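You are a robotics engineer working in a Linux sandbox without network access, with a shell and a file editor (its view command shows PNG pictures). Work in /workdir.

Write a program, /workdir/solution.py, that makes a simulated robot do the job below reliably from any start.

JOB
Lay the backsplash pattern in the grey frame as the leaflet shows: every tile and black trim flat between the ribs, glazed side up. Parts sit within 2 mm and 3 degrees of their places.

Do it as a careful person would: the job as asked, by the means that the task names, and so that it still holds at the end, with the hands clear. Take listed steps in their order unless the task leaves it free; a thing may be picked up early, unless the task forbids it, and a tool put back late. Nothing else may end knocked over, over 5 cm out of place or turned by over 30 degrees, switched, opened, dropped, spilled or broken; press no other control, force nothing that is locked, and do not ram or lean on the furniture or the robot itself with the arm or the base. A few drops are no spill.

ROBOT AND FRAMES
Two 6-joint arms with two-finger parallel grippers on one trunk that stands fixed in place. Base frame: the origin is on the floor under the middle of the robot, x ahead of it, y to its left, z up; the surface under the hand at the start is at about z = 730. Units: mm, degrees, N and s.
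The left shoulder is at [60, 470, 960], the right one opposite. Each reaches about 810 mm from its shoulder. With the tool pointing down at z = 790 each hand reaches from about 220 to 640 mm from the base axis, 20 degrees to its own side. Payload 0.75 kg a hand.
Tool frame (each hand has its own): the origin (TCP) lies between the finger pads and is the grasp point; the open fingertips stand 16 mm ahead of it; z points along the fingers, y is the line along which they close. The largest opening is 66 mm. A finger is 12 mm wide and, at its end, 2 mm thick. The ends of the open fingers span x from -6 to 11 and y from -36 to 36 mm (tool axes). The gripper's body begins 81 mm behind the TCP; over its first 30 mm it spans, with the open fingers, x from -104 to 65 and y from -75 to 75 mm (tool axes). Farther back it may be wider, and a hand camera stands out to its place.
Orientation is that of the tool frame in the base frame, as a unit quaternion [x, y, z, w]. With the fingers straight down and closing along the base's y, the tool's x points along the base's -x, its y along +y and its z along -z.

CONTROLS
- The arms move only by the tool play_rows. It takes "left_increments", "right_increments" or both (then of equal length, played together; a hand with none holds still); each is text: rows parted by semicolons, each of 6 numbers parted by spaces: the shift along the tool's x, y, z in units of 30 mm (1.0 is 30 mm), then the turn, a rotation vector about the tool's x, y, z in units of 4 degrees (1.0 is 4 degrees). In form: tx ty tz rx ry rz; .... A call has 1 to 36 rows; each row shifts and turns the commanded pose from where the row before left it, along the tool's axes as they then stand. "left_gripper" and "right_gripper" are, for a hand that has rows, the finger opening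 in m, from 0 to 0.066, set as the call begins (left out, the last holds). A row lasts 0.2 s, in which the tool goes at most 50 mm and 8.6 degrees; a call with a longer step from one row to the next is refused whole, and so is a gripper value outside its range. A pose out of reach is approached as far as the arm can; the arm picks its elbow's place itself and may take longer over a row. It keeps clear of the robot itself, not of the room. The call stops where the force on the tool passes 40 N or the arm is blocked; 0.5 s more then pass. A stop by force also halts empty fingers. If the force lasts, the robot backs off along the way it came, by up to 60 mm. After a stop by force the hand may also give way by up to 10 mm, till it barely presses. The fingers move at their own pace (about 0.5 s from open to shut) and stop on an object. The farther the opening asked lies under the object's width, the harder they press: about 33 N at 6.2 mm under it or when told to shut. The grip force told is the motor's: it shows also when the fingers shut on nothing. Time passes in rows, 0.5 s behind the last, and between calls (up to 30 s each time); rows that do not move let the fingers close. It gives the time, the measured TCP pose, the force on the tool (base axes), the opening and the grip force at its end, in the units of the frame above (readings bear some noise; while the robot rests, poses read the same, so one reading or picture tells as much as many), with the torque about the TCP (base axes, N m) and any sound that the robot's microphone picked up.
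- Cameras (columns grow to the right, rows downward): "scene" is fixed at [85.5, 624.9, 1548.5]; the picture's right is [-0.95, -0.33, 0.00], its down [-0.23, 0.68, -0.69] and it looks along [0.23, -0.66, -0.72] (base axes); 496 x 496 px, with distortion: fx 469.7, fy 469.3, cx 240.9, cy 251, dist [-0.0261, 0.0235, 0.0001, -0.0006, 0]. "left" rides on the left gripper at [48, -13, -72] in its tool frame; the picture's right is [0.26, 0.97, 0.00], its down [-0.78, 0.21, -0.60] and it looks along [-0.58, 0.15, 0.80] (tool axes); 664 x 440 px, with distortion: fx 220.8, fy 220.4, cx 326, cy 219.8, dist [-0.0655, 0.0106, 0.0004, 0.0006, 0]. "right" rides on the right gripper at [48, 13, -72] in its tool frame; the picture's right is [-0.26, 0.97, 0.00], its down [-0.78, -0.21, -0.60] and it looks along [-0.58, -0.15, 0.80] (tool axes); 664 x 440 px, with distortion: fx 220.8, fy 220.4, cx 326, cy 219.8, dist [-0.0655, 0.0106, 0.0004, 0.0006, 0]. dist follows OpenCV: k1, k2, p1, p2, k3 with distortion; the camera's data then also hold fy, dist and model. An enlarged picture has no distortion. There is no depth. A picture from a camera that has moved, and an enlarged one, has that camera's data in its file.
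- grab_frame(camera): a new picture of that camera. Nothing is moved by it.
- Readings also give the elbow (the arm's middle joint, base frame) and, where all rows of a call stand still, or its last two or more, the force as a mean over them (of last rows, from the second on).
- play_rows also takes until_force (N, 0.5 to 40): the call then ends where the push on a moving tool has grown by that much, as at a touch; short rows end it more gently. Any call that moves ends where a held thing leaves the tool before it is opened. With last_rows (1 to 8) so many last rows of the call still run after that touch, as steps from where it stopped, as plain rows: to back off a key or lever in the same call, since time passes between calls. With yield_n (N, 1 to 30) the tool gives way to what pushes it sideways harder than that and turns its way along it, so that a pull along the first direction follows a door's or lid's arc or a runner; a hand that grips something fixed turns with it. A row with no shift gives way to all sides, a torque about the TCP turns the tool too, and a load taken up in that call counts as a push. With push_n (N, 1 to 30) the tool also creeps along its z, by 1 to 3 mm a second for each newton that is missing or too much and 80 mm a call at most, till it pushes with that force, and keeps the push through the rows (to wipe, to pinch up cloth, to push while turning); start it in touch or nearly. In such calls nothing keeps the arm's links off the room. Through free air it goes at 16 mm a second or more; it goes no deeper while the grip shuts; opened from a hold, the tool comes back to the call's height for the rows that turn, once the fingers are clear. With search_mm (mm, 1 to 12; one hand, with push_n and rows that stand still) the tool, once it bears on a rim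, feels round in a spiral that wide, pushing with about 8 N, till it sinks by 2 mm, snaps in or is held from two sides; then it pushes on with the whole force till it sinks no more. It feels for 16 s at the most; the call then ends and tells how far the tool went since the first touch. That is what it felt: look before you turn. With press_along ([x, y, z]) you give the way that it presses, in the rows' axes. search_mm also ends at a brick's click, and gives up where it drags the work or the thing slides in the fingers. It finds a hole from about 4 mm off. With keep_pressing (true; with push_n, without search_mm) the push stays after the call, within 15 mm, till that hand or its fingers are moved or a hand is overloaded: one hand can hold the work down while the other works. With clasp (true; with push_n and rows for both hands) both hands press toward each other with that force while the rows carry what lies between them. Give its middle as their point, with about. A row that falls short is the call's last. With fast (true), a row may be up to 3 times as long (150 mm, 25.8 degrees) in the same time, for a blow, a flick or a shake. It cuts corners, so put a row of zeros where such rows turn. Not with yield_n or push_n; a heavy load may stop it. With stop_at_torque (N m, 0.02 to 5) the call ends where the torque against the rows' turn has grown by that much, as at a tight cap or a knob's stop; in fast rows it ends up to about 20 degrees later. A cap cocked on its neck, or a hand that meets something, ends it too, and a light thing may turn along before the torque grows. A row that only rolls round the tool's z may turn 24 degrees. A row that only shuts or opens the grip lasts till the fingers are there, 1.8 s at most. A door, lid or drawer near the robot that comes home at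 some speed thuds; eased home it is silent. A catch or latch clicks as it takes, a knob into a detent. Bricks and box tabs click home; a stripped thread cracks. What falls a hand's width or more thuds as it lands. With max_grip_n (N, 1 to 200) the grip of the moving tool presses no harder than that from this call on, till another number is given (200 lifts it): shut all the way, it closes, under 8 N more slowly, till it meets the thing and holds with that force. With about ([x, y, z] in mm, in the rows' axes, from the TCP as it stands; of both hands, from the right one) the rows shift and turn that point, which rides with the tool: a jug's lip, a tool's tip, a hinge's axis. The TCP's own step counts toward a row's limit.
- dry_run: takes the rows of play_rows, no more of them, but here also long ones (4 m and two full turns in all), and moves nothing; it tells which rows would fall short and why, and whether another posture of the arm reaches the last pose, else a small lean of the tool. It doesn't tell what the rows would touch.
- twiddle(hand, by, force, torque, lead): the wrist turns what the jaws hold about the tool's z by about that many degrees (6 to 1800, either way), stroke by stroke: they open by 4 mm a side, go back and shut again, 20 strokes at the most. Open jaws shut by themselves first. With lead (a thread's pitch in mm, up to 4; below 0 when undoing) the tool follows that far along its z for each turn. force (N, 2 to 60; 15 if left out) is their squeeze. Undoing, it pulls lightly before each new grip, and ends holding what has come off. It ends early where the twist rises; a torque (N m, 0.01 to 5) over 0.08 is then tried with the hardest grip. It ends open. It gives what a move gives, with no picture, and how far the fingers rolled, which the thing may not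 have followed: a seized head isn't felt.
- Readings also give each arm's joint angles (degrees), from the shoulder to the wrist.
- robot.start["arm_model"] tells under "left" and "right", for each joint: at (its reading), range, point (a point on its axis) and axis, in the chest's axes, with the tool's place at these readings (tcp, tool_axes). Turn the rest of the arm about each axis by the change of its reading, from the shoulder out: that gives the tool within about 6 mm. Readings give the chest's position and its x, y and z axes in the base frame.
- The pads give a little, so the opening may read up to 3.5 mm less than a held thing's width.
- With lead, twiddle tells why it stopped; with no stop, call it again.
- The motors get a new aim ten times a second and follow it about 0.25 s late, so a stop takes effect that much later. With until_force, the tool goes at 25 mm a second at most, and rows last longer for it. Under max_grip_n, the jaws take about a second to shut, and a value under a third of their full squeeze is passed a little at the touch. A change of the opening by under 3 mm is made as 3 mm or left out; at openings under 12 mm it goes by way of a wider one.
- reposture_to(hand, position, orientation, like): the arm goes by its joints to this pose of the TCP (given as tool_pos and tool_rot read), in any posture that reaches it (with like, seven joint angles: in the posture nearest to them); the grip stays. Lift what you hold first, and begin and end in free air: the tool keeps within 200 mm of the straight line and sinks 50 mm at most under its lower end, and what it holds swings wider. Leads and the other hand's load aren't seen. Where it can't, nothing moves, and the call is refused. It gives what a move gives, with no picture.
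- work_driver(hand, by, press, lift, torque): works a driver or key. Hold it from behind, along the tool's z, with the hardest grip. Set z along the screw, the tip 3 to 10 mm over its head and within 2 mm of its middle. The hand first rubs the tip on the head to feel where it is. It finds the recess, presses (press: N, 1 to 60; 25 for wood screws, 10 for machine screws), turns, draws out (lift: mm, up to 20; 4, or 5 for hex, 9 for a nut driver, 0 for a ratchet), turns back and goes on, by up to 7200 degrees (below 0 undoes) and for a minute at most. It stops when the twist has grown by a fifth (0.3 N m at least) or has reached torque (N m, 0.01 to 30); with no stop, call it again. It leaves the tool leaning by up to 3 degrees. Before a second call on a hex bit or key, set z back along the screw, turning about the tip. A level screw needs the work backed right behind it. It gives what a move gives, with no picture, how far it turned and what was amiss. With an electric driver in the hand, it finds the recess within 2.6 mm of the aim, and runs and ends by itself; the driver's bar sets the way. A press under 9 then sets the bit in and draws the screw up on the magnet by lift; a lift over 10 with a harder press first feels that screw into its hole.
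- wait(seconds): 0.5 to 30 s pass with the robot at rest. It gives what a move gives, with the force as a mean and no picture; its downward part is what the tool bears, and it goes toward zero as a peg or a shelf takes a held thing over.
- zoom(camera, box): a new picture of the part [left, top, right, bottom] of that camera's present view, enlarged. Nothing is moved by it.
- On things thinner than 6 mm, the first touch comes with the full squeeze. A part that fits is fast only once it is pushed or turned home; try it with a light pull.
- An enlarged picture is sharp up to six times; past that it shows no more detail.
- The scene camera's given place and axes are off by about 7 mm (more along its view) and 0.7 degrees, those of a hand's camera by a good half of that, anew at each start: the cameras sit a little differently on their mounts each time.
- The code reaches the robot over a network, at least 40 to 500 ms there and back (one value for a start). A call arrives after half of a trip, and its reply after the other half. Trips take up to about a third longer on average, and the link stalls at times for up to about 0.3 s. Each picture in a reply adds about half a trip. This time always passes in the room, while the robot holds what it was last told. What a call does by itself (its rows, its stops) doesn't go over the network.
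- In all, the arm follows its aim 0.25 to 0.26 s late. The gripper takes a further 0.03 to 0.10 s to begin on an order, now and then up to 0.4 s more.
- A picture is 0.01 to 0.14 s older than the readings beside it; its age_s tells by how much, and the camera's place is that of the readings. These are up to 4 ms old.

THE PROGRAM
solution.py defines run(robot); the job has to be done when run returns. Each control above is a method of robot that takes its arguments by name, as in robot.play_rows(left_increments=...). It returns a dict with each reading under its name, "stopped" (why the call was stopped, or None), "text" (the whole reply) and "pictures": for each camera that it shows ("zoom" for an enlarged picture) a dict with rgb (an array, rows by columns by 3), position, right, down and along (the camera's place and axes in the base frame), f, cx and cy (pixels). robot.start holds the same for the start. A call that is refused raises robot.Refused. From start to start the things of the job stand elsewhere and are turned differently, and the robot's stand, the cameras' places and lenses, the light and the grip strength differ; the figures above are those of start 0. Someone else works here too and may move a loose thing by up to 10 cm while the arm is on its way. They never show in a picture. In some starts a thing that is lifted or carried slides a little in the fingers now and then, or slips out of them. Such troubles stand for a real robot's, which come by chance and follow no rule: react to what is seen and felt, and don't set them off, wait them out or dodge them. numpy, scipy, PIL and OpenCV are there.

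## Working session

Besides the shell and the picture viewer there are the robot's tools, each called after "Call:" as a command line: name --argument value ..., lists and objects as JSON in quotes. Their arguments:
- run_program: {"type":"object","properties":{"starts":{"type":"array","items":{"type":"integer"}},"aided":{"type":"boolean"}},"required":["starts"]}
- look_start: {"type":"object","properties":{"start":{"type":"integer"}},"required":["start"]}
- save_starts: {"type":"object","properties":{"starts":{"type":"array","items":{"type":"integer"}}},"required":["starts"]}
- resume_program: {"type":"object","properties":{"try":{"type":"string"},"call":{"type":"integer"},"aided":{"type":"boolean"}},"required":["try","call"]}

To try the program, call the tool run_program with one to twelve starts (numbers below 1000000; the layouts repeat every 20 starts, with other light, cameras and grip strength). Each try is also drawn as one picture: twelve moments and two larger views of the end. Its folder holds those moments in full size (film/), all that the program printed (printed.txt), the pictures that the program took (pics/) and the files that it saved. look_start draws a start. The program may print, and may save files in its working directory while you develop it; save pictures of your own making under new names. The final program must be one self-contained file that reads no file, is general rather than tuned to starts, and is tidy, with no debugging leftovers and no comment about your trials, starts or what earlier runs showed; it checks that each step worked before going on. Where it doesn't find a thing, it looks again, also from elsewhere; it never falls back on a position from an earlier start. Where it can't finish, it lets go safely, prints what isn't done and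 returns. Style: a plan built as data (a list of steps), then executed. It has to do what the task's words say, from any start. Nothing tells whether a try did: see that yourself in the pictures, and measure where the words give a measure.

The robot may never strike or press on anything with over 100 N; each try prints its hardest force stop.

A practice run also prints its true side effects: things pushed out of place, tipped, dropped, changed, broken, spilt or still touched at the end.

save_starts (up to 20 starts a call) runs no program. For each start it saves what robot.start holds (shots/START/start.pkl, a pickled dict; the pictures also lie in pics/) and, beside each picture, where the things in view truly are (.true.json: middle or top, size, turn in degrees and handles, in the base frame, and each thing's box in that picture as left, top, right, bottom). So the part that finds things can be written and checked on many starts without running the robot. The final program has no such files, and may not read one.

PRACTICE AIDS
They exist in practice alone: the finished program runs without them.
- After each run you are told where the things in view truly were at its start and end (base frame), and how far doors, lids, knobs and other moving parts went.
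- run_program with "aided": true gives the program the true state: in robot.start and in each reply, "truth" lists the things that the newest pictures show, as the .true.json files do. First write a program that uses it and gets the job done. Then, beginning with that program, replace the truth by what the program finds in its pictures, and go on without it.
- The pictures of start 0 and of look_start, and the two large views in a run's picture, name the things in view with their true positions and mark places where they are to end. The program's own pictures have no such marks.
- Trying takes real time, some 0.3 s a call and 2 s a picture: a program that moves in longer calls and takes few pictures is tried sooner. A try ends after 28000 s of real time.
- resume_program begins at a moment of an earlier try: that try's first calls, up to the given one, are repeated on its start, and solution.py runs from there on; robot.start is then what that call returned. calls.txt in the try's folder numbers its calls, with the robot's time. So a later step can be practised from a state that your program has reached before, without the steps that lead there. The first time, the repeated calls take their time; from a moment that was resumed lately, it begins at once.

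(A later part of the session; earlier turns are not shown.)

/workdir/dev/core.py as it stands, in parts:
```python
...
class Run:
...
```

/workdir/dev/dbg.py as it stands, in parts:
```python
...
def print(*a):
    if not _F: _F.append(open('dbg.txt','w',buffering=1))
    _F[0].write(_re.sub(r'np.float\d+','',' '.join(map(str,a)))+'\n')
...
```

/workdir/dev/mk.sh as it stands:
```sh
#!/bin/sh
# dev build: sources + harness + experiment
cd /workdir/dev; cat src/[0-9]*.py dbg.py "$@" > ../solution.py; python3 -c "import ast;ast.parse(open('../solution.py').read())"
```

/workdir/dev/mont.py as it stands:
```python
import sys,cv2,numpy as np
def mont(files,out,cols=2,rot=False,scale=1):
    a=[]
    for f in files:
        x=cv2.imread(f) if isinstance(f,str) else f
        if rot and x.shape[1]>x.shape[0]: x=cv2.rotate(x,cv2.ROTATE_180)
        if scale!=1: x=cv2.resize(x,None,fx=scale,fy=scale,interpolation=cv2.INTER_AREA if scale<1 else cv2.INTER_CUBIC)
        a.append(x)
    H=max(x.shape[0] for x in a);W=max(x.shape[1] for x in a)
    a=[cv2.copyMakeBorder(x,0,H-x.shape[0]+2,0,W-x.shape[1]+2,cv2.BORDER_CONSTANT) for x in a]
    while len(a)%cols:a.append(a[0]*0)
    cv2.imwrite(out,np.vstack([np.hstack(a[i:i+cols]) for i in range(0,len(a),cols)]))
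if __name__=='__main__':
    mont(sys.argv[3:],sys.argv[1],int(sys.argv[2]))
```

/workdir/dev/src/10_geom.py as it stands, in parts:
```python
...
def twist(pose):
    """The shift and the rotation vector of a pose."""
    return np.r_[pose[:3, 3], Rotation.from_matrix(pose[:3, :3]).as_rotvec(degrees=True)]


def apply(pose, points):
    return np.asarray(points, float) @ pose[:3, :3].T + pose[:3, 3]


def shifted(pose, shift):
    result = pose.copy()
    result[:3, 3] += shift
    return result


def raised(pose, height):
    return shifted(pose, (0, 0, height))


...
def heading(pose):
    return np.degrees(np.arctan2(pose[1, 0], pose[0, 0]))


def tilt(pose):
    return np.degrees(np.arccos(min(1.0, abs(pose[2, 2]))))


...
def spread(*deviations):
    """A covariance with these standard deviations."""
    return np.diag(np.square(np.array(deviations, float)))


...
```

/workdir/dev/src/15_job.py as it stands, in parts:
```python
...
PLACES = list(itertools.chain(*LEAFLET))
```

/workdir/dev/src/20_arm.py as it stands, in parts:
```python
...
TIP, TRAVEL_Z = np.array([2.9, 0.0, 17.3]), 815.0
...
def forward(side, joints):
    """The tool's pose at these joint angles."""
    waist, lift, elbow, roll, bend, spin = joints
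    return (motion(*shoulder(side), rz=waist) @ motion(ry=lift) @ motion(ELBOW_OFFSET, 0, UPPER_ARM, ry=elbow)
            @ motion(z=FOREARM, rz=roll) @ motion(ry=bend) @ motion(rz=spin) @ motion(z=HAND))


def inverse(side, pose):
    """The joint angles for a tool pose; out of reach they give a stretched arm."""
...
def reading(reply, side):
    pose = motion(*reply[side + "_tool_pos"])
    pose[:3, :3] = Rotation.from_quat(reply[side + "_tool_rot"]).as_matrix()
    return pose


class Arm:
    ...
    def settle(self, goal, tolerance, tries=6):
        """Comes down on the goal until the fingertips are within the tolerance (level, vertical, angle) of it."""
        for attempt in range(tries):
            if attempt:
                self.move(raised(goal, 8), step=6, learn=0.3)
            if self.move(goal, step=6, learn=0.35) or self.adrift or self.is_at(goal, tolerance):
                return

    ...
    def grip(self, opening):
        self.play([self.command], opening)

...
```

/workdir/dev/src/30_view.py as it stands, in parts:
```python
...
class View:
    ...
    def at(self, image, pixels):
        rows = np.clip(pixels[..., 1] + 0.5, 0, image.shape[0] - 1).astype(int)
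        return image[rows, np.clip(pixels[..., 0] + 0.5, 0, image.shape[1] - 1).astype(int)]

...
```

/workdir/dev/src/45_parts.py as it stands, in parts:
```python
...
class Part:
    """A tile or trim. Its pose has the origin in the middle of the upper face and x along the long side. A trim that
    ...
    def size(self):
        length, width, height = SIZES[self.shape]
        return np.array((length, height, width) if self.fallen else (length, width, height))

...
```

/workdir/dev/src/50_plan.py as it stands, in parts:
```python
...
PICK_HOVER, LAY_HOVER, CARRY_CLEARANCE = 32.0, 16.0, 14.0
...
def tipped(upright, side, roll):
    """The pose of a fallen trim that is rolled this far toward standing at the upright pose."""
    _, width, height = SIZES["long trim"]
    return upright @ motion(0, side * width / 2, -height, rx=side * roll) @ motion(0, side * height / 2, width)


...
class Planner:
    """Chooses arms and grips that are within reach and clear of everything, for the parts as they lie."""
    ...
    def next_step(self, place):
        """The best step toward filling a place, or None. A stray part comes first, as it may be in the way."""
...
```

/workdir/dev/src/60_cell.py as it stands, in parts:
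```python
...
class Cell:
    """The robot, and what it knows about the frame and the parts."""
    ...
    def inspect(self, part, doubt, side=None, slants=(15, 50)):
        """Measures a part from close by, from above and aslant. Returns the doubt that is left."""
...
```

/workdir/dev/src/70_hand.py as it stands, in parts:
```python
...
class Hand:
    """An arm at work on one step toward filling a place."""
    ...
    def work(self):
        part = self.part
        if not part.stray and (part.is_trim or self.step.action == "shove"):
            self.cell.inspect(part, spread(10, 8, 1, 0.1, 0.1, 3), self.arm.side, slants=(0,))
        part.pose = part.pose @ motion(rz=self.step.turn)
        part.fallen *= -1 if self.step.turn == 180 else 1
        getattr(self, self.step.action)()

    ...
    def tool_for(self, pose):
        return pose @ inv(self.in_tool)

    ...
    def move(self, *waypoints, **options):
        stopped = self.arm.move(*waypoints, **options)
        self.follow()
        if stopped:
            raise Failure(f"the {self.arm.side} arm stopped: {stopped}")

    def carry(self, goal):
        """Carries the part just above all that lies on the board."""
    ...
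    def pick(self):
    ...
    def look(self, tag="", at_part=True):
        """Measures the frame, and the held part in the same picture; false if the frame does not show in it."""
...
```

```bash
cd /workdir/dev; cat core.py | head -70; cat q52.py; grep -n -A70 "STEP right trim lay" ../runs/023_start3/dbg.txt | cut -c1-230 | head -130
```

```text
import glob,os,pickle,json,sys,time
_d=os.path.dirname(os.path.abspath(__file__))
for _f in sorted(glob.glob(_d+'/src/[0-9]*.py')): exec(compile(open(_f).read(),_f,'exec'))
from mont import mont
np.set_printoptions(precision=2,suppress=True,linewidth=200)
class FakeRobot:
    def __init__(s,start): s.start=start
def bgr(v,k=1): return cv2.resize(v.rgb[...,::-1].astype(np.uint8),None,fx=k,fy=k,interpolation=cv2.INTER_CUBIC)
def dots(v,im,X,col=(0,0,255),k=1):
    for u in v.project(X[X[:,2]>10]):
        if abs(u).max()<5000: cv2.circle(im,tuple((((u+.5)*k-.5)*16).astype(int)),10,col,-1,cv2.LINE_AA,4)
    return im
def outl(im,m,col=(0,255,0)):
    cv2.drawContours(im,cv2.findContours(m.astype(np.uint8),cv2.RETR_LIST,cv2.CHAIN_APPROX_NONE)[0],-1,col,1);return im
def shot(s): return pickle.load(open(f'/workdir/shots/{s}/start.pkl','rb'))
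class Run:
    def __init__(s,n,st=None):
        s.dir=glob.glob(f'/workdir/runs/{n:03d}_start{"*" if st is None else st}')[0];s.log,s.notes=pickle.load(open(s.dir+'/log.pkl','rb'))
        import re;m=re.findall(r'^calls (\d+)',open((glob.glob(s.dir+'/dbg.txt')+[s.dir+'/printed.txt'])[0]).read(),re.M);k=int(m[-1])+1-len(s.log) if m else 0
        s.log=s.log[:1]+[('x',{},{},0)]*k+s.log[1:]
    def note(s,n): return [x for x in s.notes if x['n']==n][0]
    def picture(s,i,cam=None):
        k=cam or list(s.log[i][2]['pictures'])[0];p=dict(s.log[i][2]['pictures'][k]);p['rgb']=cv2.imread(s.file(i,k))[...,::-1].copy();return p
    def file(s,i,k):
        if i==0: return f'{s.dir}/pics/000_{k}.png'
        fs=sorted((f for f in glob.glob(s.dir+'/pics/*.png') if '/000_' not in f),key=lambda f:int(os.path.basename(f).split('_')[0]))
        return fs[-sum(1 for l in s.log[i:] if l[2].get('pictures'))]
    def reply(s,i):
        while i and 'left_tool_pos' not in s.log[i][2]: i-=1
        return s.log[i][2] if 'left_tool_pos' in s.log[i][2] else shot(0)
    def view(s,nt):
        a=Arm(FakeRobot(s.reply(nt['n'])),nt['side']);a.offsets=nt['off'].copy();a.mount_error=nt['me'].copy();a.grey=nt['grey'];return View(a,s.picture(nt['n']))
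    def commands(s,h):
        T=reading(s.log[0][2],h)
        for i,(n,kw,r,_) in enumerate(s.log):
            if n=='play_rows' and h+'_increments' in kw:
                for row in kw[h+'_increments'].split(';'): T=T@motion(*np.array(row.split(),float)*[30,30,30,4,4,4])
                yield i,T,reading(r,h),r
def show_part(v,p,pose,m=None,k=2,crop=True,others=()):
    m=v.covered() if m is None else m
    es=list(part_edges(v,p,pose,m,others));im=show_edges(v,pose,es,k,4);e=es[0]
    outl(im,cv2.resize(m.astype(np.uint8),None,fx=k,fy=k,interpolation=cv2.INTER_NEAREST),(255,128,0))
    if crop:
        u=v.project(apply(pose,e.points));c=((u.clip(0,[im.shape[1]/k,im.shape[0]/k]).min(0)+u.clip(0,[im.shape[1]/k,im.shape[0]/k]).max(0))/2*k).astype(int)
        x0=int(np.clip(c[0]-260,0,max(0,im.shape[1]-520)));y0=int(np.clip(c[1]-220,0,max(0,im.shape[0]-440)));im=im[y0:y0+440,x0:x0+520]
    return im
def say(*a): print('  ',*a)
PL={p.name:p for p in itertools.chain(*LEAFLET)}
def parts_of(nt): return [Part(a,b,p.copy(),*r,place=PL.get(n),seat=s) for a,b,p,n,s,*r in nt['parts']]
def save(ims,cols=2,name='a',scale=1): mont(ims,f'/workdir/v/{name}.png',cols,scale=scale)
def show_edges(v,pose,sets,k=2,reach=3):
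    im=bgr(v,k)
    for e in sets:
        X=apply(pose,e.points);ok=(X[:,2]>15)&(norm(X,axis=1)<2.3*v.focal)&~v.at(e.hidden,v.project(X));dots(v,im,X[ok],(0,0,255),k)
        for u in e.find(v,pose,reach)[2]: cv2.circle(im,tuple((((u+.5)*k-.5)*16).astype(int)),12,(0,255,0),-1,cv2.LINE_AA,4)
    return im
from core import *
r=Run(int(sys.argv[1]),int(sys.argv[2]));ims=[]
for n in eval(sys.argv[3]):
    nt=r.note(n);v=r.view(nt);ps=parts_of(nt)
    i=int(sys.argv[4]) if len(sys.argv)>4 else max(range(len(ps)),key=lambda i:(ps[i].stray and not ps[i].place))
    p=ps[i];print(n,nt['tag'],p.kind,twist(p.pose))
    ims.append(show_part(v,p,v.from_base@p.pose,others=ps,crop=False,k=1.5 if 0 else 2)[100:800,200:1250])
save(ims,2,scale=0.75)
605:   STEP right trim lay right 0/0/0/6.5 call 748 (array([1, 1]), 12, 0, (18.0))
606-   frame right 1168 1207 moved [ 1.03  0.46  0.88 -0.02 -0.17  0.01]
607-   locate short trim [((3.0), 152, 152, 0)] [-1.37 -2.12 -0.89  0.    0.01 -0.11]
608-   frame right 175 176 moved [ 0.56  0.24  0.68  0.04  0.02 -0.04]
609-   part 124 124 moved [ 0.61 -0.5   0.08 -0.    0.01 -0.01] 17.0
610-   frame right 128 129 moved [ 0.54  0.01  0.2   0.04  0.03 -0.04]
611-   part 120 120 moved [-0.24 -0.08  0.1  -0.    0.03 -0.01] 17.0
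612-   grasp miss [ 1.06  1.65  0.01 -0.41  0.14  0.08]
613-   held 69 69 moved [ 0.49  0.07  0.07 -0.02 -0.49  0.13] 13.3
614-right trim: the right arm stopped on its way: INJECTED drop
615-   frame left 1449 1452 moved [-0.27 -0.51  0.24 -0.1   0.24  0.01]
616-   locate short trim [((0.97), 148, 152, 1), ((2.35), 150, 152, -1)] [-0.6  -5.28 -0.32  0.01 -0.    0.02]
617-   frame right 1183 1227 moved [ 0.43  0.07  0.52 -0.09 -0.04 -0.04]
618-   locate short trim [((0.59), 88, 152, 1), ((2.98), 149, 152, -1)] [ 1.   -1.1  -0.31 -0.   -0.02 -0.27]
619-   frame right 848 944 moved [ 1.72 -1.32  0.51  0.04  0.01 -0.24]
620-   locate short trim [((0.5), 76, 152, 1), ((2.88), 144, 152, -1)] [ 0.01 -0.25  0.66 -0.02 -0.02 -0.  ]
621-      found black short trim -1 [ 396.13 -182.65  756.03   -0.02   -0.04    0.3 ]
622-   survey missing {} 20
623-   STEP right trim stand_up right 0/0/0/6.0 call 777 
624-   frame right 138 139 moved [-0.31  0.02 -0.16  0.03  0.03 -0.02]
625-   part 120 121 moved [-1.65  0.39 -0.18 -0.01 -0.01  0.  ] 14.0
626-   frame right 80 80 moved [-0.01 -0.03 -0.18  0.03  0.01 -0.02]
627-   part 118 119 moved [ 0.18 -0.16 -0.18 -0.01 -0.03  0.05] 13.0
628-   grasp miss [-0.36  0.41 -0.6   0.09  0.03  0.06]
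629-   held 104 104 moved [ 0.1   0.84 -0.04 -0.09 -0.39  0.09] 20.1
630-   held 102 104 moved [-0.17 -0.05 -0.06 -0.2  -0.07 -0.02] 20.1
631-   frame right 167 195 moved [ 0.93 -1.73 -1.69 -0.24  0.06 -0.03]
632-   frame right 684 775 moved [-0.77  0.13  0.16  0.08 -0.02  0.11]
633-   locate short trim [((0.55), 53, 152, 0)] [13.82  4.25  0.21 -0.   -0.01 -1.59]
634-right trim: the part is not where it should be
635-   frame left 1330 1459 moved [ 0.17 -0.32  0.25 -0.1   0.21  0.02]
636-   locate short trim [((0.84), 31, 152, 0)] [ 1.64 -1.2   0.59  0.    0.02 -0.86]
637-   locate short trim [((0.49), 74, 152, 1), ((2.34), 133, 134, -1)] [ 1.61 -1.45  7.92 -0.   -0.02 -0.38]
638-   frame right 715 800 moved [ 0.06  0.01  0.16  0.06 -0.03  0.16]
639-   locate short trim [((0.79), 120, 152, 1), ((2.95), 137, 139, -1)] [ 0.61 -0.21  0.29  0.    0.6  -0.29]
640-   frame right 829 937 moved [-0.42 -0.53  0.25  0.   -0.03  0.17]
641-   locate short trim [((0.59), 90, 152, 1), ((1.84), 143, 152, -1)] [-0.9  -0.15  0.08 -0.   -0.77  0.37]
642-      found black short trim -1 [349.63 -73.28 779.7    0.14  -0.15  89.41]
643-   survey missing {} 20
644-   STEP right trim stand_up right 0/0/0/6.0 call 809 
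645-   frame right 680 688 moved [-0.09  0.2  -0.59 -0.2  -0.15 -0.06]
646-   part 123 123 moved [-1.18  0.26 -0.09 -0.    0.   -0.11] 15.0
647-   frame right 601 629 moved [ 0.39  0.15 -0.11 -0.17 -0.16 -0.09]
648-   part 121 121 moved [ 0.94 -0.13 -0.11 -0.01 -0.03 -0.03] 14.0
649-   grasp miss [ 0.13 -0.83  0.57 -0.01  0.12 -0.17]
650-   held 106 106 moved [-0.1   0.76 -0.07 -0.18 -0.29  0.04] 20.1
651-   held 99 106 moved [-0.13 -0.01 -0.05 -0.18 -0.02 -0.03] 20.1
652-   frame right 144 173 moved [ 0.68 -0.61 -0.25 -0.07 -0.01 -0.09]
653-   frame right 671 766 moved [-0.26  0.4   0.69  0.15 -0.02  0.02]
654-   locate short trim [((0.5), 49, 152, 0)] [13.63  2.14  0.2  -0.   -0.   -1.08]
655-right trim: the part is not where it should be
656-   frame left 1305 1441 moved [-0.01  0.05 -0.01 -0.05  0.23 -0.01]
657-   locate short trim [((0.69), 21, 152, 0)] [-0.06  0.21  0.55  0.    0.07  1.63]
658-   locate short trim [((0.41), 63, 152, 1), ((2.35), 140, 143, -1)] [ 1.62 -1.02  8.25 -0.    0.08  0.07]
659-   frame right 704 793 moved [-0.27  0.07  0.33  0.09 -0.01  0.09]
660-   locate short trim [((0.78), 118, 152, 1), ((2.91), 151, 152, -1)] [ 0.6  -0.1   0.14 -0.    0.6  -0.26]
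661-   frame right 815 929 moved [ 0.1  -0.52  0.14  0.02 -0.04  0.12]
662-   locate short trim [((0.55), 84, 152, 1), ((1.73), 135, 150, -1)] [-1.09 -0.23 -0.12 -0.   -0.95  0.46]
663-      found black short trim -1 [352.27 -74.06 779.72   0.21  -0.22  90.03]
664-   survey missing {} 20
665-   STEP right trim stand_up right 0/0/0/6.0 call 841 
666-   frame right 687 695 moved [ 0.33  0.12 -0.77 -0.17 -0.14 -0.08]
667-   part 123 123 moved [-1.15  0.11 -0.12 -0.   -0.   -0.17] 15.0
668-   frame right 624 647 moved [ 0.19  0.46 -0.2  -0.14 -0.15 -0.08]
669-   part 117 117 moved [ 0.8   0.04 -0.08 -0.   -0.02 -0.01] 14.0
670-   grasp miss [ 0.54  0.07  0.12 -0.1   0.32  0.21]
671-   held 104 104 moved [ 0.24  0.8  -0.01 -0.08 -0.41  0.25] 20.1
672-   held 101 104 moved [-0.02 -0.02 -0.02 -0.22 -0.   -0.04] 20.1
673-   frame right 122 145 moved [ 0.58 -0.78 -0.44 -0.04 -0.   -0.06]
674-   frame right 657 751 moved [-0.49  0.49  0.65  0.15 -0.04 -0.02]
675-   locate short trim [((0.52), 50, 152, 0)] [13.35  2.97  0.22 -0.   -0.   -0.68]
```

```bash
cd /workdir/dev; cat > q56.py <<'E'
from core import *
r=Run(int(sys.argv[1]),int(sys.argv[2]));a,b=int(sys.argv[3]),int(sys.argv[4]);side=sys.argv[5]
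off=[n for n in r.notes if n['side']==side and n['n']<=b][-1]['off']
for i in range(a,b):
    n,kw,rep,_=r.log[i]
    if side+'_tool_pos' in rep and n!='grab_frame':
        T=forward(side,inverse(side,reading(rep,side))+off)
        print(i,n,[k for k in kw if 'incr' in k],len(kw.get(side+'_increments','').split(';')),kw.get(side+'_gripper'),'tip',apply(T,TIP),'z',T[:3,2],'tilt %.1f'%tilt(T),'F',rep[side+'_ft_force'],rep[side+'_opening'],rep['stopped'])
    else: print(i,n,[x['tag'] for x in r.notes if x['n']==i])
E
python3 q56.py 23 3 809 832 right; cat e10.py; ls
```

```text
809 grab_frame ['at']
810 play_rows ['right_increments'] 18 0.034 tip [349.87 -73.79 806.74] z [ 0.    0.01 -1.  ] tilt 0.4 F [0.7, 1.3, 2.8] 33.8 None
811 grab_frame ['pick']
812 play_rows ['right_increments'] 1 None tip [349.87 -74.   785.69] z [-0.  0. -1.] tilt 0.1 F [0.7, 0.9, 3.2] 33.8 None
813 grab_frame ['pick']
814 play_rows ['right_increments'] 3 None tip [350.26 -73.49 773.08] z [ 0.  0. -1.] tilt 0.1 F [1.2, 1.0, 2.5] 33.8 None
815 play_rows ['right_increments'] 1 0.0 tip [350.07 -73.74 772.89] z [ 0. -0. -1.] tilt 0.1 F [1.9, 1.6, 5.4] 20.1 None
816 play_rows ['right_increments'] 1 None tip [347.85 -74.38 792.63] z [-0.   -0.01 -1.  ] tilt 0.5 F [0.6, 0.3, -4.9] 20.1 None
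817 grab_frame ['lifted']
818 play_rows ['right_increments'] 13 None tip [338.54 -76.15 793.99] z [ 0.86  0.   -0.5 ] tilt 59.7 F [-1.1, -5.0, 2.3] 20.1 None
819 grab_frame ['rest']
820 play_rows ['right_increments'] 2 None tip [339.47 -76.08 784.37] z [ 0.86  0.   -0.51] tilt 59.3 F [-3.1, -4.8, 2.5] 20.1 None
821 play_rows ['right_increments'] 3 None tip [341.9  -75.26 781.62] z [ 0.86 -0.   -0.5 ] tilt 59.7 F [-1.5, -4.9, 4.8] 20.1 None
822 play_rows ['right_increments'] 1 0.024 tip [342.09 -75.02 781.73] z [ 0.86  0.   -0.5 ] tilt 59.8 F [-0.9, -3.6, 4.5] 24.2 None
823 play_rows ['right_increments'] 21 None tip [311.04 -82.39 801.76] z [ 0.86 -0.02 -0.5 ] tilt 59.7 F [6.3, 6.9, -8.6] 24.2 None
824 play_rows ['right_increments'] 20 0.066 tip [311.27 -83.09 803.08] z [ 0.86 -0.02 -0.5 ] tilt 59.7 F [3.7, 5.9, -8.2] 66.0 None
825 play_rows ['right_increments'] 17 None tip [339.64 -82.01 889.74] z [-0.    0.01 -1.  ] tilt 0.8 F [6.0, 8.3, -1.3] 66.0 None
826 reposture_to [] 1 None tip [346.48 -88.05 885.42] z [ 0.01  0.01 -1.  ] tilt 0.8 F [0.4, 1.9, 2.2] 66.0 None
827 play_rows ['right_increments'] 2 None tip [346.02 -92.66 854.43] z [-0. -0. -1.] tilt 0.2 F [0.8, 0.5, 3.2] 66.0 None
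828 grab_frame ['at']
829 play_rows ['right_increments'] 1 None tip [345.83 -93.8  855.41] z [-0.   -0.01 -1.  ] tilt 0.6 F [0.0, 1.2, -4.2] 66.0 None
830 play_rows ['right_increments'] 1 0.024 tip [346.07 -93.78 856.53] z [-0.   -0.01 -1.  ] tilt 0.6 F [2.1, 2.9, -3.3] 23.9 None
831 play_rows ['right_increments'] 3 None tip [346.18 -93.7  889.79] z [-0.   -0.01 -1.  ] tilt 0.8 F [1.8, 3.1, -4.1] 23.9 None

def main(robot):
    import glob
    d=RESUME
    robot.n=_pk.load(open(d,'rb'))['n']
    cell=restore(robot,d)
    k=int(d.split('cp_')[1].split('.')[0])
    for number,(name,action,arguments) in list(enumerate(PLAN))[k+1:]:
        try:
            action(cell,*arguments);checkpoint(cell,number)
        except Failure as f:
            print('Could not',name,f);break
    for arm in cell.arms.values(): arm.travel(parking(arm.side))
a1.py
a2.py
a3.py
a4.py
a5.py
a6.py
a7.py
a8.py
a9.py
base0.py
c1.py
core.py
dbg.py
dig.py
dl.py
do.py
e1.py
e10.py
e2.py
e20.py
e21.py
e3.py
e30.py
e4.py
e5.py
e6.py
e7.py
e8.py
e9.py
ed.py
k1.py
kin0.py
lib0.py
mk.sh
mont.py
q1.py
q10.py
q11.py
q12.py
q13.py
q14.py
q15.py
q16.py
q17.py
q18.py
q19.py
q2.py
q20.py
q21.py
q22.py
q23.py
q24.py
q25.py
q3.py
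q30.py
q31.py
q32.py
q33.py
q4.py
q40.py
q41.py
q5.py
q50.py
q51.py
q52.py
q53.py
q54.py
q55.py
q56.py
q6.py
q7.py
q8.py
q9.py
res.sh
src
src_old
src_old2
src_old3
t1.py
t10.py
t11.py
t2.py
t3.py
t4.py
t5.py
t6.py
t7.py
t8.py
t9.py
tr.py
vis0.py
```

```bash
cd /workdir/dev; cat >> dbg.py <<'E'
def restore_note(robot,folder,n):
    """state as at the picture of call n of that try (resume from that call)"""
    log,notes=_pk.load(open(f'/workdir/runs/{folder}/log.pkl','rb'));robot.n=n;at=[l[2] for l in log[:n+1+len(log)-1-notes[-1]['n'] if 0 else n+1] if 'left_tool_pos' in l[2]][-1]
    robot.start=dict(_pk.load(open('/workdir/shots/0/start.pkl','rb')),**{k:v for k,v in at.items() if k!='pictures'});c=Cell(robot);pl={p.name:p for p in PLACES};robot.last=robot.start
    for h,a in c.arms.items():
        nt=[x for x in notes if x['side']==h and x['n']<=n][-1];a.offsets=nt['off'].copy();a.mount_error=nt['me'].copy();a.grey=nt['grey'];a.adrift=True
    nt=[x for x in notes if x['n']<=n][-1];c.calibration.frame_state=np.r_[nt['frame'][:3,3],heading(nt['frame'])];c.calibration.covariance=nt['cov']
    nt2=[x for x in notes if x['n']>n][0]
    c.parts=[Part(a,b,p,*r,place=pl.get(m),seat=s) for a,b,p,m,s,*r in nt2['parts']];c.first_frame=c.frame
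    return c
def where(arm,tag): print('      ',tag,'tip',apply(arm.pose,TIP),'tilt %.1f'%tilt(arm.pose),'lead',arm.lead,'F',arm.robot.last[arm.side+'_ft_force'],arm.opening)
def scene_zoom(robot,p,half=24):
    c=_pk.load(open('/workdir/shots/3/start.pkl','rb'))['pictures']['scene'];d=np.asarray(p)-c['position'];x,y,z=(d@np.array(c[k]) for k in('right','down','along'))
    u,v=x/z*c['f']+c['cx'],y/z*c['f']+c['cy'];robot.zoom(camera='scene',box=[int(u-half),int(v-half),int(u+half),int(v+half)])
E
cat > e31.py <<'E'
def stand_up(self):
    arm,part,(upright,roll)=self.arm,self.part,self.step.target;pose=tipped(upright,part.fallen,roll)
    self.pick();self.carry(raised(self.tool_for(pose),LAY_HOVER));self.look('rest')
    print('goal tip',apply(self.tool_for(pose),TIP),'upright',twist(upright))
    arm.settle(raised(self.tool_for(pose),6),(3.0,2.0,1.5),tries=2);where(arm,'6')
    for h in (-1.5,-4,-6,-8):
        self.arm.move(raised(self.tool_for(pose),h),learn=0,step=3);where(arm,h)
    self.cell.look(arm,'down');scene_zoom(arm.robot,upright[:3,3],40)
    arm.grip(part.size[1]+4);where(arm,'open');self.cell.look(arm,'open');scene_zoom(arm.robot,upright[:3,3],40)
    self.in_tool,away=None,-part.fallen*upright[:3,1];p0=arm.pose
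    for out,up in ((5,0),(10,1),(20,6),(40,25)):
        self.move(shifted(p0,away*out+(0,0,up)),step=2.5,learn=0);where(arm,out);self.cell.look(arm,'out');scene_zoom(arm.robot,upright[:3,3],40)
    part.pose,part.fallen=upright,0
    self.cell.inspect(part,spread(6,6,1,0.1,0.1,3),arm.side,slants=(0,))
    raise StopIteration
Hand.stand_up=stand_up
def main(robot):
    cell=restore_note(robot,'023_start3',809)
    step=Planner(cell.arms,cell.frame,cell.parts,Counter()).next_step(PLACES[18]);print(step.action,step.arm.side,step.grip)
    Hand(cell,step,PLACES[18],Counter()).work()
E
./mk.sh e31.py; sed -n 805,812p ../runs/023_start3/calls.txt | cut -c1-150
```

```text
805 1298.7 s grab_frame
806 1301.3 s play_rows
807 1301.6 s grab_frame
808 1304.5 s play_rows
809 1304.8 s grab_frame
810 1311.0 s play_rows
811 1311.3 s grab_frame
812 1312.9 s play_rows
```

Call:
resume_program --try "023_start3" --call 809 --aided true

```text
start 3: the program ran to its end; ended at 1352 s after 36 calls; force stops 0; side effects: none; picture: runs/024_start3/film.png
truly, at the start (base frame, mm): setting frame middle [405.0, 40.0, 750.0], turned -90.0 degrees; long tile middle [355.0, 279.0, 748.0], turned 3.0 degrees; long tile middle [355.0, 445.0, 748.0], turned -2.0 degrees; long tile middle [473.0, 362.0, 748.0], turned 0.0 degrees; long tile middle [237.0, 279.0, 748.0], turned 2.0 degrees; square tile middle [407.0, -271.0, 748.0], turned -122.0 degrees; long tile middle [355.0, 362.0, 748.0], turned 3.0 degrees; long tile middle [473.0, 279.0, 748.0], turned -2.0 degrees; long tile middle [237.0, 362.0, 748.0], turned 0.0 degrees; long tile middle [473.0, 445.0, 748.0], turned 2.0 degrees; square tile middle [315.0, -365.0, 748.0], turned -93.0 degrees; square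 tile middle [235.0, -285.0, 748.0], turned -87.0 degrees; square tile middle [395.0, -365.0, 748.0], turned -92.0 degrees; square tile middle [475.0, -285.0, 748.0], turned -90.0 degrees; square tile middle [235.0, -365.0, 748.0], turned -88.0 degrees; square tile middle [475.0, -365.0, 748.0], turned -93.0 degrees
truly, at the end (base frame, mm): setting frame middle [405.0, 40.0, 750.0], turned -90.0 degrees; long tile middle [429.0, -8.0, 760.0], turned -90.0 degrees; long tile middle [357.0, 160.0, 760.0], turned 0.0 degrees; long tile middle [357.0, 16.0, 760.0], turned 0.0 degrees; long tile middle [333.0, -56.0, 760.0], turned -90.0 degrees; square tile middle [381.0, 112.0, 760.0], turned -90.0 degrees; long tile middle [333.0, 88.0, 760.0], turned -90.0 degrees; long tile middle [405.0, 64.0, 760.0], turned 0.0 degrees; long tile middle [405.0, -80.0, 760.0], turned -180.0 degrees; long tile middle [429.0, 136.0, 760.0], turned -90.0 degrees; square tile middle [381.0, -32.0, 760.0], turned 0.0 degrees; square tile middle [477.0, 16.0, 760.0], turned -180.0 degrees; square tile middle [477.0, -32.0, 760.0], turned -90.0 degrees; square tile middle [477.0, 160.0, 760.0], turned 89.0 degrees; square tile middle [477.0, -80.0, 760.0], turned 0.0 degrees; square tile middle [477.0, 112.0, 760.0], turned 0.0 degrees
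calls 845 s 56
```

```bash
cd /workdir/dev; cat ../runs/024_start3/dbg.txt | cut -c1-220; ls ../runs/024_start3/pics | tail -20; cat mont.py
```

```text
stand_up right Grip(lean=0, roll=0, offset=0, depth=6.0, opening=(34.0), cost=11.11111111111111)
   frame right 676 688 moved [-0.24  0.08 -0.66 -0.21 -0.14 -0.03]
   part 121 121 moved [-1.33  0.4  -0.1  -0.    0.   -0.12] 16.0
   frame right 615 641 moved [ 0.19  0.31 -0.18 -0.18 -0.16 -0.05]
   part 121 121 moved [ 0.96 -0.18 -0.09 -0.01 -0.02  0.01] 15.0
   grasp miss [ 0.5  -0.08  0.25  0.07  0.03 -0.14]
   held 105 105 moved [ 0.01  0.68 -0.04  0.08 -0.22 -0.01] 20.1
   held 99 105 moved [-0.02  0.01 -0.03 -0.2  -0.06 -0.03] 20.1
   frame right 150 174 moved [ 0.67 -1.02 -0.19 -0.09 -0.01 -0.05]
goal tip [339.37 -77.67 778.24] upright [333.79 -77.54 785.1    0.     0.    90.6 ]
       6 tip [338.84 -76.9  783.51] tilt 59.7 lead [ 0.15 -0.39 -0.42 -0.58  0.22  0.4 ] F [-1.4, -5.8, 3.2] 20.1
       -1.5 tip [341.1  -74.84 783.76] tilt 60.1 lead [ 0.08  0.53 -0.52 -0.22  0.33  0.22] F [-1.2, -5.9, 6.5] 20.1
       -4 tip [341.5  -74.64 783.46] tilt 60.2 lead [ 0.32  0.82 -0.49 -0.24  0.14  0.18] F [-1.3, -4.8, 7.6] 20.1
       -6 tip [342.12 -73.23 783.81] tilt 60.4 lead [ 0.33  1.02 -0.45 -0.11  0.1  -0.17] F [-0.4, -4.4, 7.3] 20.1
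       -8 tip [343.1  -73.5  783.23] tilt 60.3 lead [ 0.45  1.18 -0.14 -0.28 -0.15  0.41] F [-0.8, -3.0, 7.0] 20.1
       open tip [343.24 -73.03 783.43] tilt 60.4 lead [ 0.47  1.21 -0.22 -0.   -0.05  0.11] F [-0.9, -1.5, 6.1] 24.2
       5 tip [339.76 -69.44 791.3 ] tilt 60.6 lead [ 0.27 -1.11 -0.09  0.21  0.38  0.12] F [1.1, 5.1, -4.5] 24.2
       10 tip [334.54 -70.93 789.82] tilt 60.3 lead [ 0.3   0.39  0.08 -0.33  0.33  0.27] F [0.8, 0.4, 2.7] 24.2
       20 tip [324.75 -69.4  796.96] tilt 60.5 lead [ 0.29 -1.17  0.06  0.04  0.37  0.1 ] F [2.7, 5.7, -5.9] 24.2
       40 tip [310.75 -73.29 815.86] tilt 60.6 lead [ 1.15 -1.22  0.14  0.09  0.31 -0.28] F [4.5, 7.9, -6.4] 24.2
   frame right 714 815 moved [-0.33  0.53  0.71  0.14 -0.05  0.01]
   locate short trim [((0.51), 44, 152, 0)] [14.46  0.18  0.21 -0.   -0.   -0.68]
Traceback (most recent call last):
  File "solution.py", line 1859, in run
    try: main(r)
         ~~~~^^^
  File "solution.py", line 1919, in main
    Hand(cell,step,PLACES[18],Counter()).work()
    ~~~~~~~~~~~~~~~~~~~~~~~~~~~~~~~~~~~~~~~~~^^
  File "solution.py", line 1525, in work
    getattr(self, self.step.action)()
    ~~~~~~~~~~~~~~~~~~~~~~~~~~~~~~~^^
  File "solution.py", line 1913, in stand_up
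    self.cell.inspect(part,spread(6,6,1,0.1,0.1,3),arm.side,slants=(0,))
    ~~~~~~~~~~~~~~~~~^^^^^^^^^^^^^^^^^^^^^^^^^^^^^^^^^^^^^^^^^^^^^^^^^^^
  File "solution.py", line 1418, in inspect
    raise Failure("the part is not where it should be")
<run_path>.Failure: the part is not where it should be

calls 845 real s 56 robot s 1351.2
892_zoom.json
892_zoom.png
894_right.json
894_right.png
895_zoom.json
895_zoom.png
897_right.json
897_right.png
898_zoom.json
898_zoom.png
900_right.json
900_right.png
901_zoom.json
901_zoom.png
903_right.json
903_right.png
904_zoom.json
904_zoom.png
906_right.json
906_right.png
import sys,cv2,numpy as np
def mont(files,out,cols=2,rot=False,scale=1):
    a=[]
    for f in files:
        x=cv2.imread(f) if isinstance(f,str) else f
        if rot and x.shape[1]>x.shape[0]: x=cv2.rotate(x,cv2.ROTATE_180)
        if scale!=1: x=cv2.resize(x,None,fx=scale,fy=scale,interpolation=cv2.INTER_AREA if scale<1 else cv2.INTER_CUBIC)
        a.append(x)
    H=max(x.shape[0] for x in a);W=max(x.shape[1] for x in a)
    a=[cv2.copyMakeBorder(x,0,H-x.shape[0]+2,0,W-x.shape[1]+2,cv2.BORDER_CONSTANT) for x in a]
    while len(a)%cols:a.append(a[0]*0)
    cv2.imwrite(out,np.vstack([np.hstack(a[i:i+cols]) for i in range(0,len(a),cols)]))
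if __name__=='__main__':
    mont(sys.argv[3:],sys.argv[1],int(sys.argv[2]))
```

```bash
cd /workdir/runs/024_start3/pics; ls *.png | tail -16; python3 - <<'E'
import sys,glob;sys.path.insert(0,'/workdir/dev')
from mont import mont
import cv2
z=sorted(glob.glob('*_zoom.png'));r=sorted(glob.glob('*_right.png'))[-7:-1]
ims=[cv2.resize(cv2.imread(f),(440,440)) for f in z]+[cv2.imread(f)[:,112:552] for f in r]
mont(ims,'/workdir/v/a.png',3,scale=0.9)
E
```

```text
875_right.png
879_right.png
881_right.png
888_right.png
889_zoom.png
891_right.png
892_zoom.png
894_right.png
895_zoom.png
897_right.png
898_zoom.png
900_right.png
901_zoom.png
903_right.png
904_zoom.png
906_right.png
```

View /workdir/v/a.png

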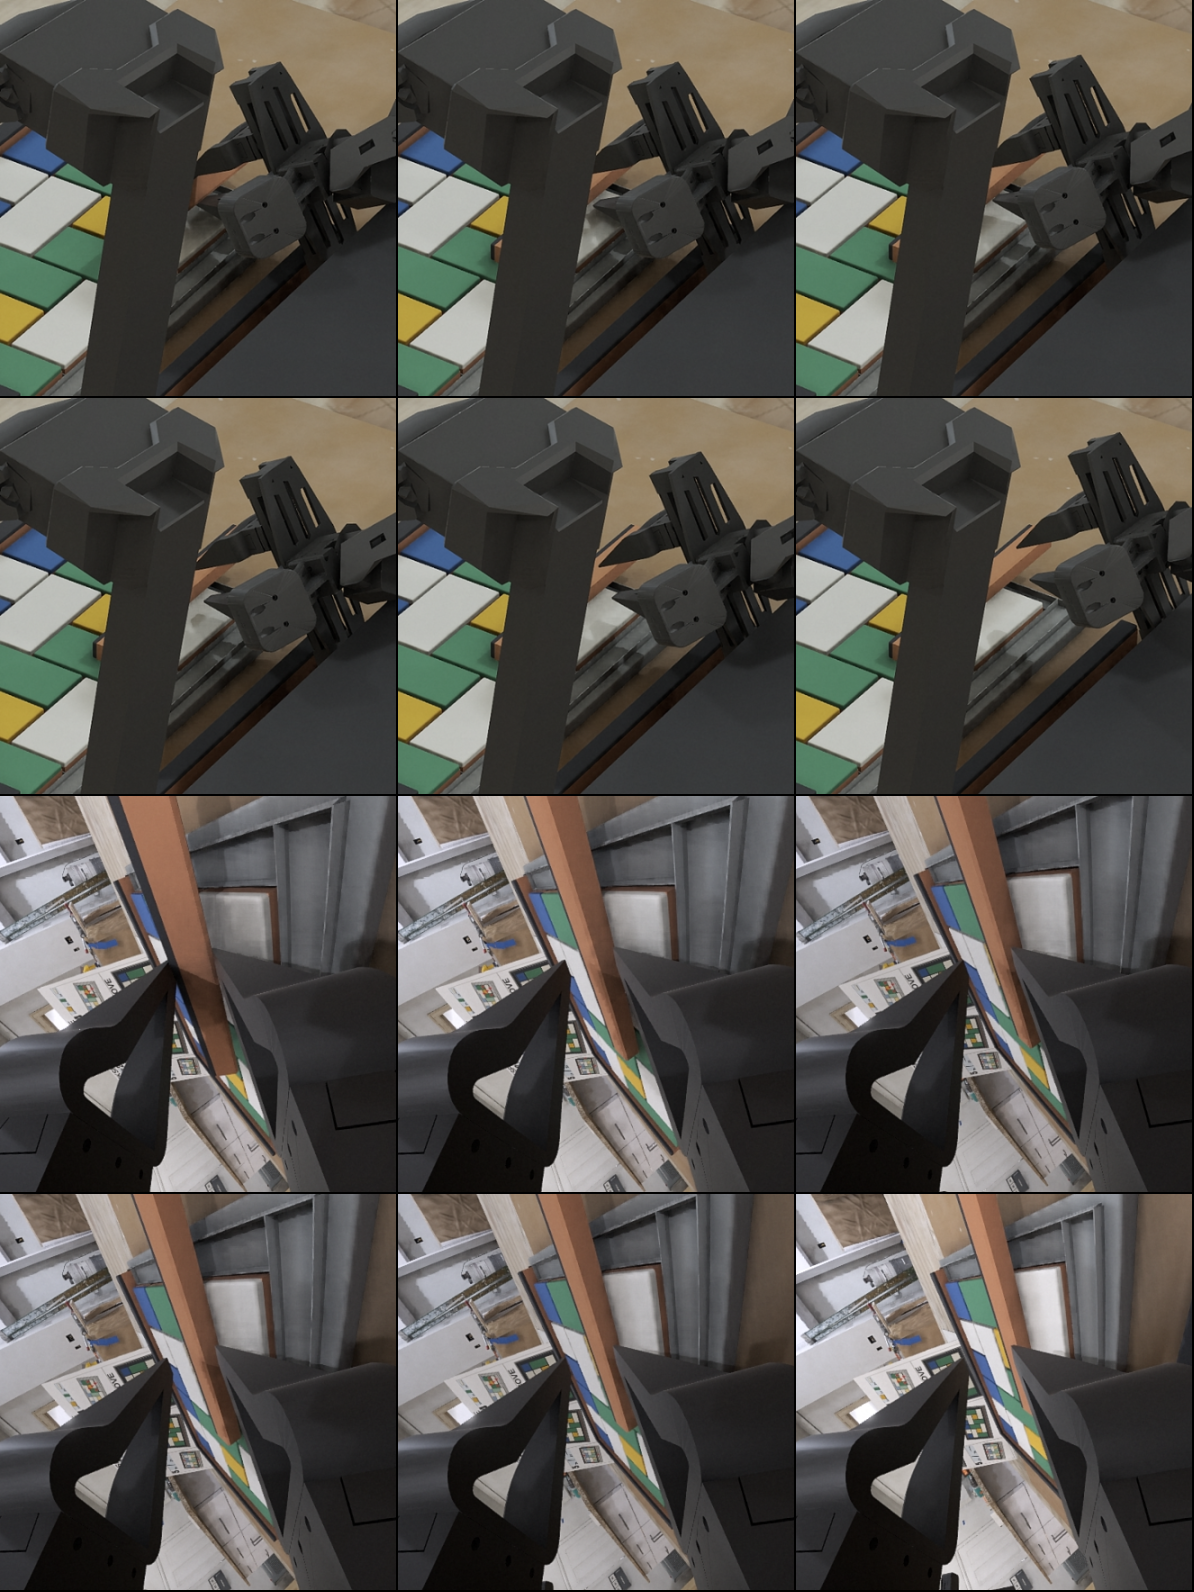

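```bash
cd /workdir/dev; for a in "17 998 1016 left" "5 616 634 left" "7 781 798 left" "9 813 830 right" "9 1001 1016 right"; do echo "== $a"; python3 q56.py 23 $a | grep -A5 "'rest'" | cut -c1-200; done; for s in 17 5 7 9; do grep -m3 "found black.* -\?1 \[" ../runs/023_start$s/dbg.txt; done
```

```text
== 17 998 1016 left
1012 grab_frame ['rest']
1013 play_rows ['left_increments'] 2 None tip [537.15 152.65 783.77] z [ 0.86 -0.02 -0.5 ] tilt 59.8 F [1.0, -1.5, 1.2] 20.4 None
1014 play_rows ['left_increments'] 2 None tip [539.38 151.58 779.31] z [ 0.87 -0.01 -0.5 ] tilt 60.1 F [-4.3, 4.8, 3.0] 20.4 None
1015 play_rows ['left_increments'] 1 0.024 tip [540.65 151.07 780.92] z [ 0.87 -0.01 -0.49] tilt 60.5 F [-3.9, 4.3, 2.6] 24.4 None
== 5 616 634 left
630 grab_frame ['rest']
631 play_rows ['left_increments'] 2 None tip [436.44 161.74 783.82] z [ 0.86  0.02 -0.51] tilt 59.5 F [-2.8, 5.4, 2.4] 20.4 None
632 play_rows ['left_increments'] 3 None tip [436.31 161.42 777.14] z [ 0.86  0.02 -0.51] tilt 59.6 F [-2.8, 5.1, 2.3] 20.4 None
633 play_rows ['left_increments'] 1 0.024 tip [437.96 159.41 778.63] z [ 0.87  0.02 -0.5 ] tilt 60.0 F [-1.7, 3.1, 2.9] 24.4 None
== 7 781 798 left
791 grab_frame ['rest']
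792 play_rows ['left_increments'] 2 None tip [541.76 160.67 784.22] z [ 0.87  0.02 -0.5 ] tilt 60.3 F [-3.5, 3.8, 1.9] 20.5 None
793 play_rows ['left_increments'] 3 None tip [541.65 159.91 778.18] z [ 0.87  0.01 -0.5 ] tilt 60.1 F [-3.9, 4.2, 3.1] 20.5 None
794 play_rows ['left_increments'] 1 0.024 tip [543.01 158.7  779.42] z [ 0.87  0.01 -0.49] tilt 60.3 F [-3.1, 1.7, 2.2] 24.5 None
795 play_rows ['left_increments'] 21 None tip [504.57 157.11 804.33] z [ 0.87  0.02 -0.5 ] tilt 60.3 F [4.6, -6.1, -6.6] 24.5 None
796 play_rows ['left_increments'] 20 0.066 tip [542.81 170.68 878.33] z [-0.01  0.01 -1.  ] tilt 0.4 F [16.9, -10.8, 0.2] 66.0 None
== 9 813 830 right
825 grab_frame ['rest']
826 play_rows ['right_increments'] 2 None tip [433.72 -81.42 783.89] z [ 0.01  0.86 -0.51] tilt 59.7 F [-4.5, -3.4, 2.4] 20.2 None
827 play_rows ['right_increments'] 3 None tip [434.14 -81.35 777.82] z [ 0.01  0.86 -0.5 ] tilt 59.8 F [-4.5, -2.6, 3.8] 20.2 None
828 play_rows ['right_increments'] 1 0.024 tip [434.48 -80.17 778.35] z [ 0.01  0.87 -0.5 ] tilt 60.0 F [-2.7, -2.3, 2.4] 24.3 None
829 play_rows ['right_increments'] 21 None tip [ 435.29 -120.21  805.  ] z [ 0.    0.87 -0.5 ] tilt 60.1 F [6.3, 2.8, -6.3] 24.3 None
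== 9 1001 1016 right
1011 grab_frame ['rest']
1012 play_rows ['right_increments'] 2 None tip [432.65 -81.61 783.05] z [ 0.    0.86 -0.51] tilt 59.4 F [-4.9, -3.8, 2.8] 20.2 None
1013 play_rows ['right_increments'] 3 None tip [433.6  -81.14 777.45] z [ 0.    0.86 -0.51] tilt 59.5 F [-5.0, -4.1, 4.1] 20.2 None
1014 play_rows ['right_increments'] 1 0.024 tip [434.59 -80.18 777.59] z [-0.    0.86 -0.5 ] tilt 59.8 F [-5.3, -2.2, 4.1] 24.3 None
1015 play_rows ['right_increments'] 21 None tip [ 435.25 -119.88  803.16] z [-0.01  0.86 -0.51] tilt 59.3 F [5.4, 3.6, -7.2] 24.3 None
      found black long trim -1 [413.08  37.97 756.09   0.09  -0.08  89.33]
      found black long trim -1 [549.62 152.14 780.62  -0.03   0.    89.4 ]
      found black long trim -1 [550.38 146.98 780.65  -0.01   0.    89.18]
      found black long trim -1 [413.79  93.84 777.64  -0.01  -0.    91.51]
      found black long trim -1 [447.16 161.04 778.08  -0.06   0.04  91.15]
      found black long trim -1 [448.44 161.11 778.35  -0.06   0.05  90.99]
      found black long trim -1 [491.06 126.45 780.24   0.06  -0.05  89.73]
      found black long trim -1 [553.65 154.46 780.07   0.09  -0.11  90.15]
      found black long trim -1 [551.51 157.36 780.38   0.12  -0.14  90.24]
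      found black short trim 1 [ 474.6  -160.97  755.44   -0.11    0.03  178.93]
      found black short trim -1 [433.6  -70.61 779.65  -0.02   0.01 179.29]
      found black short trim -1 [432.77 -69.71 779.98   0.     0.03 179.37]
```

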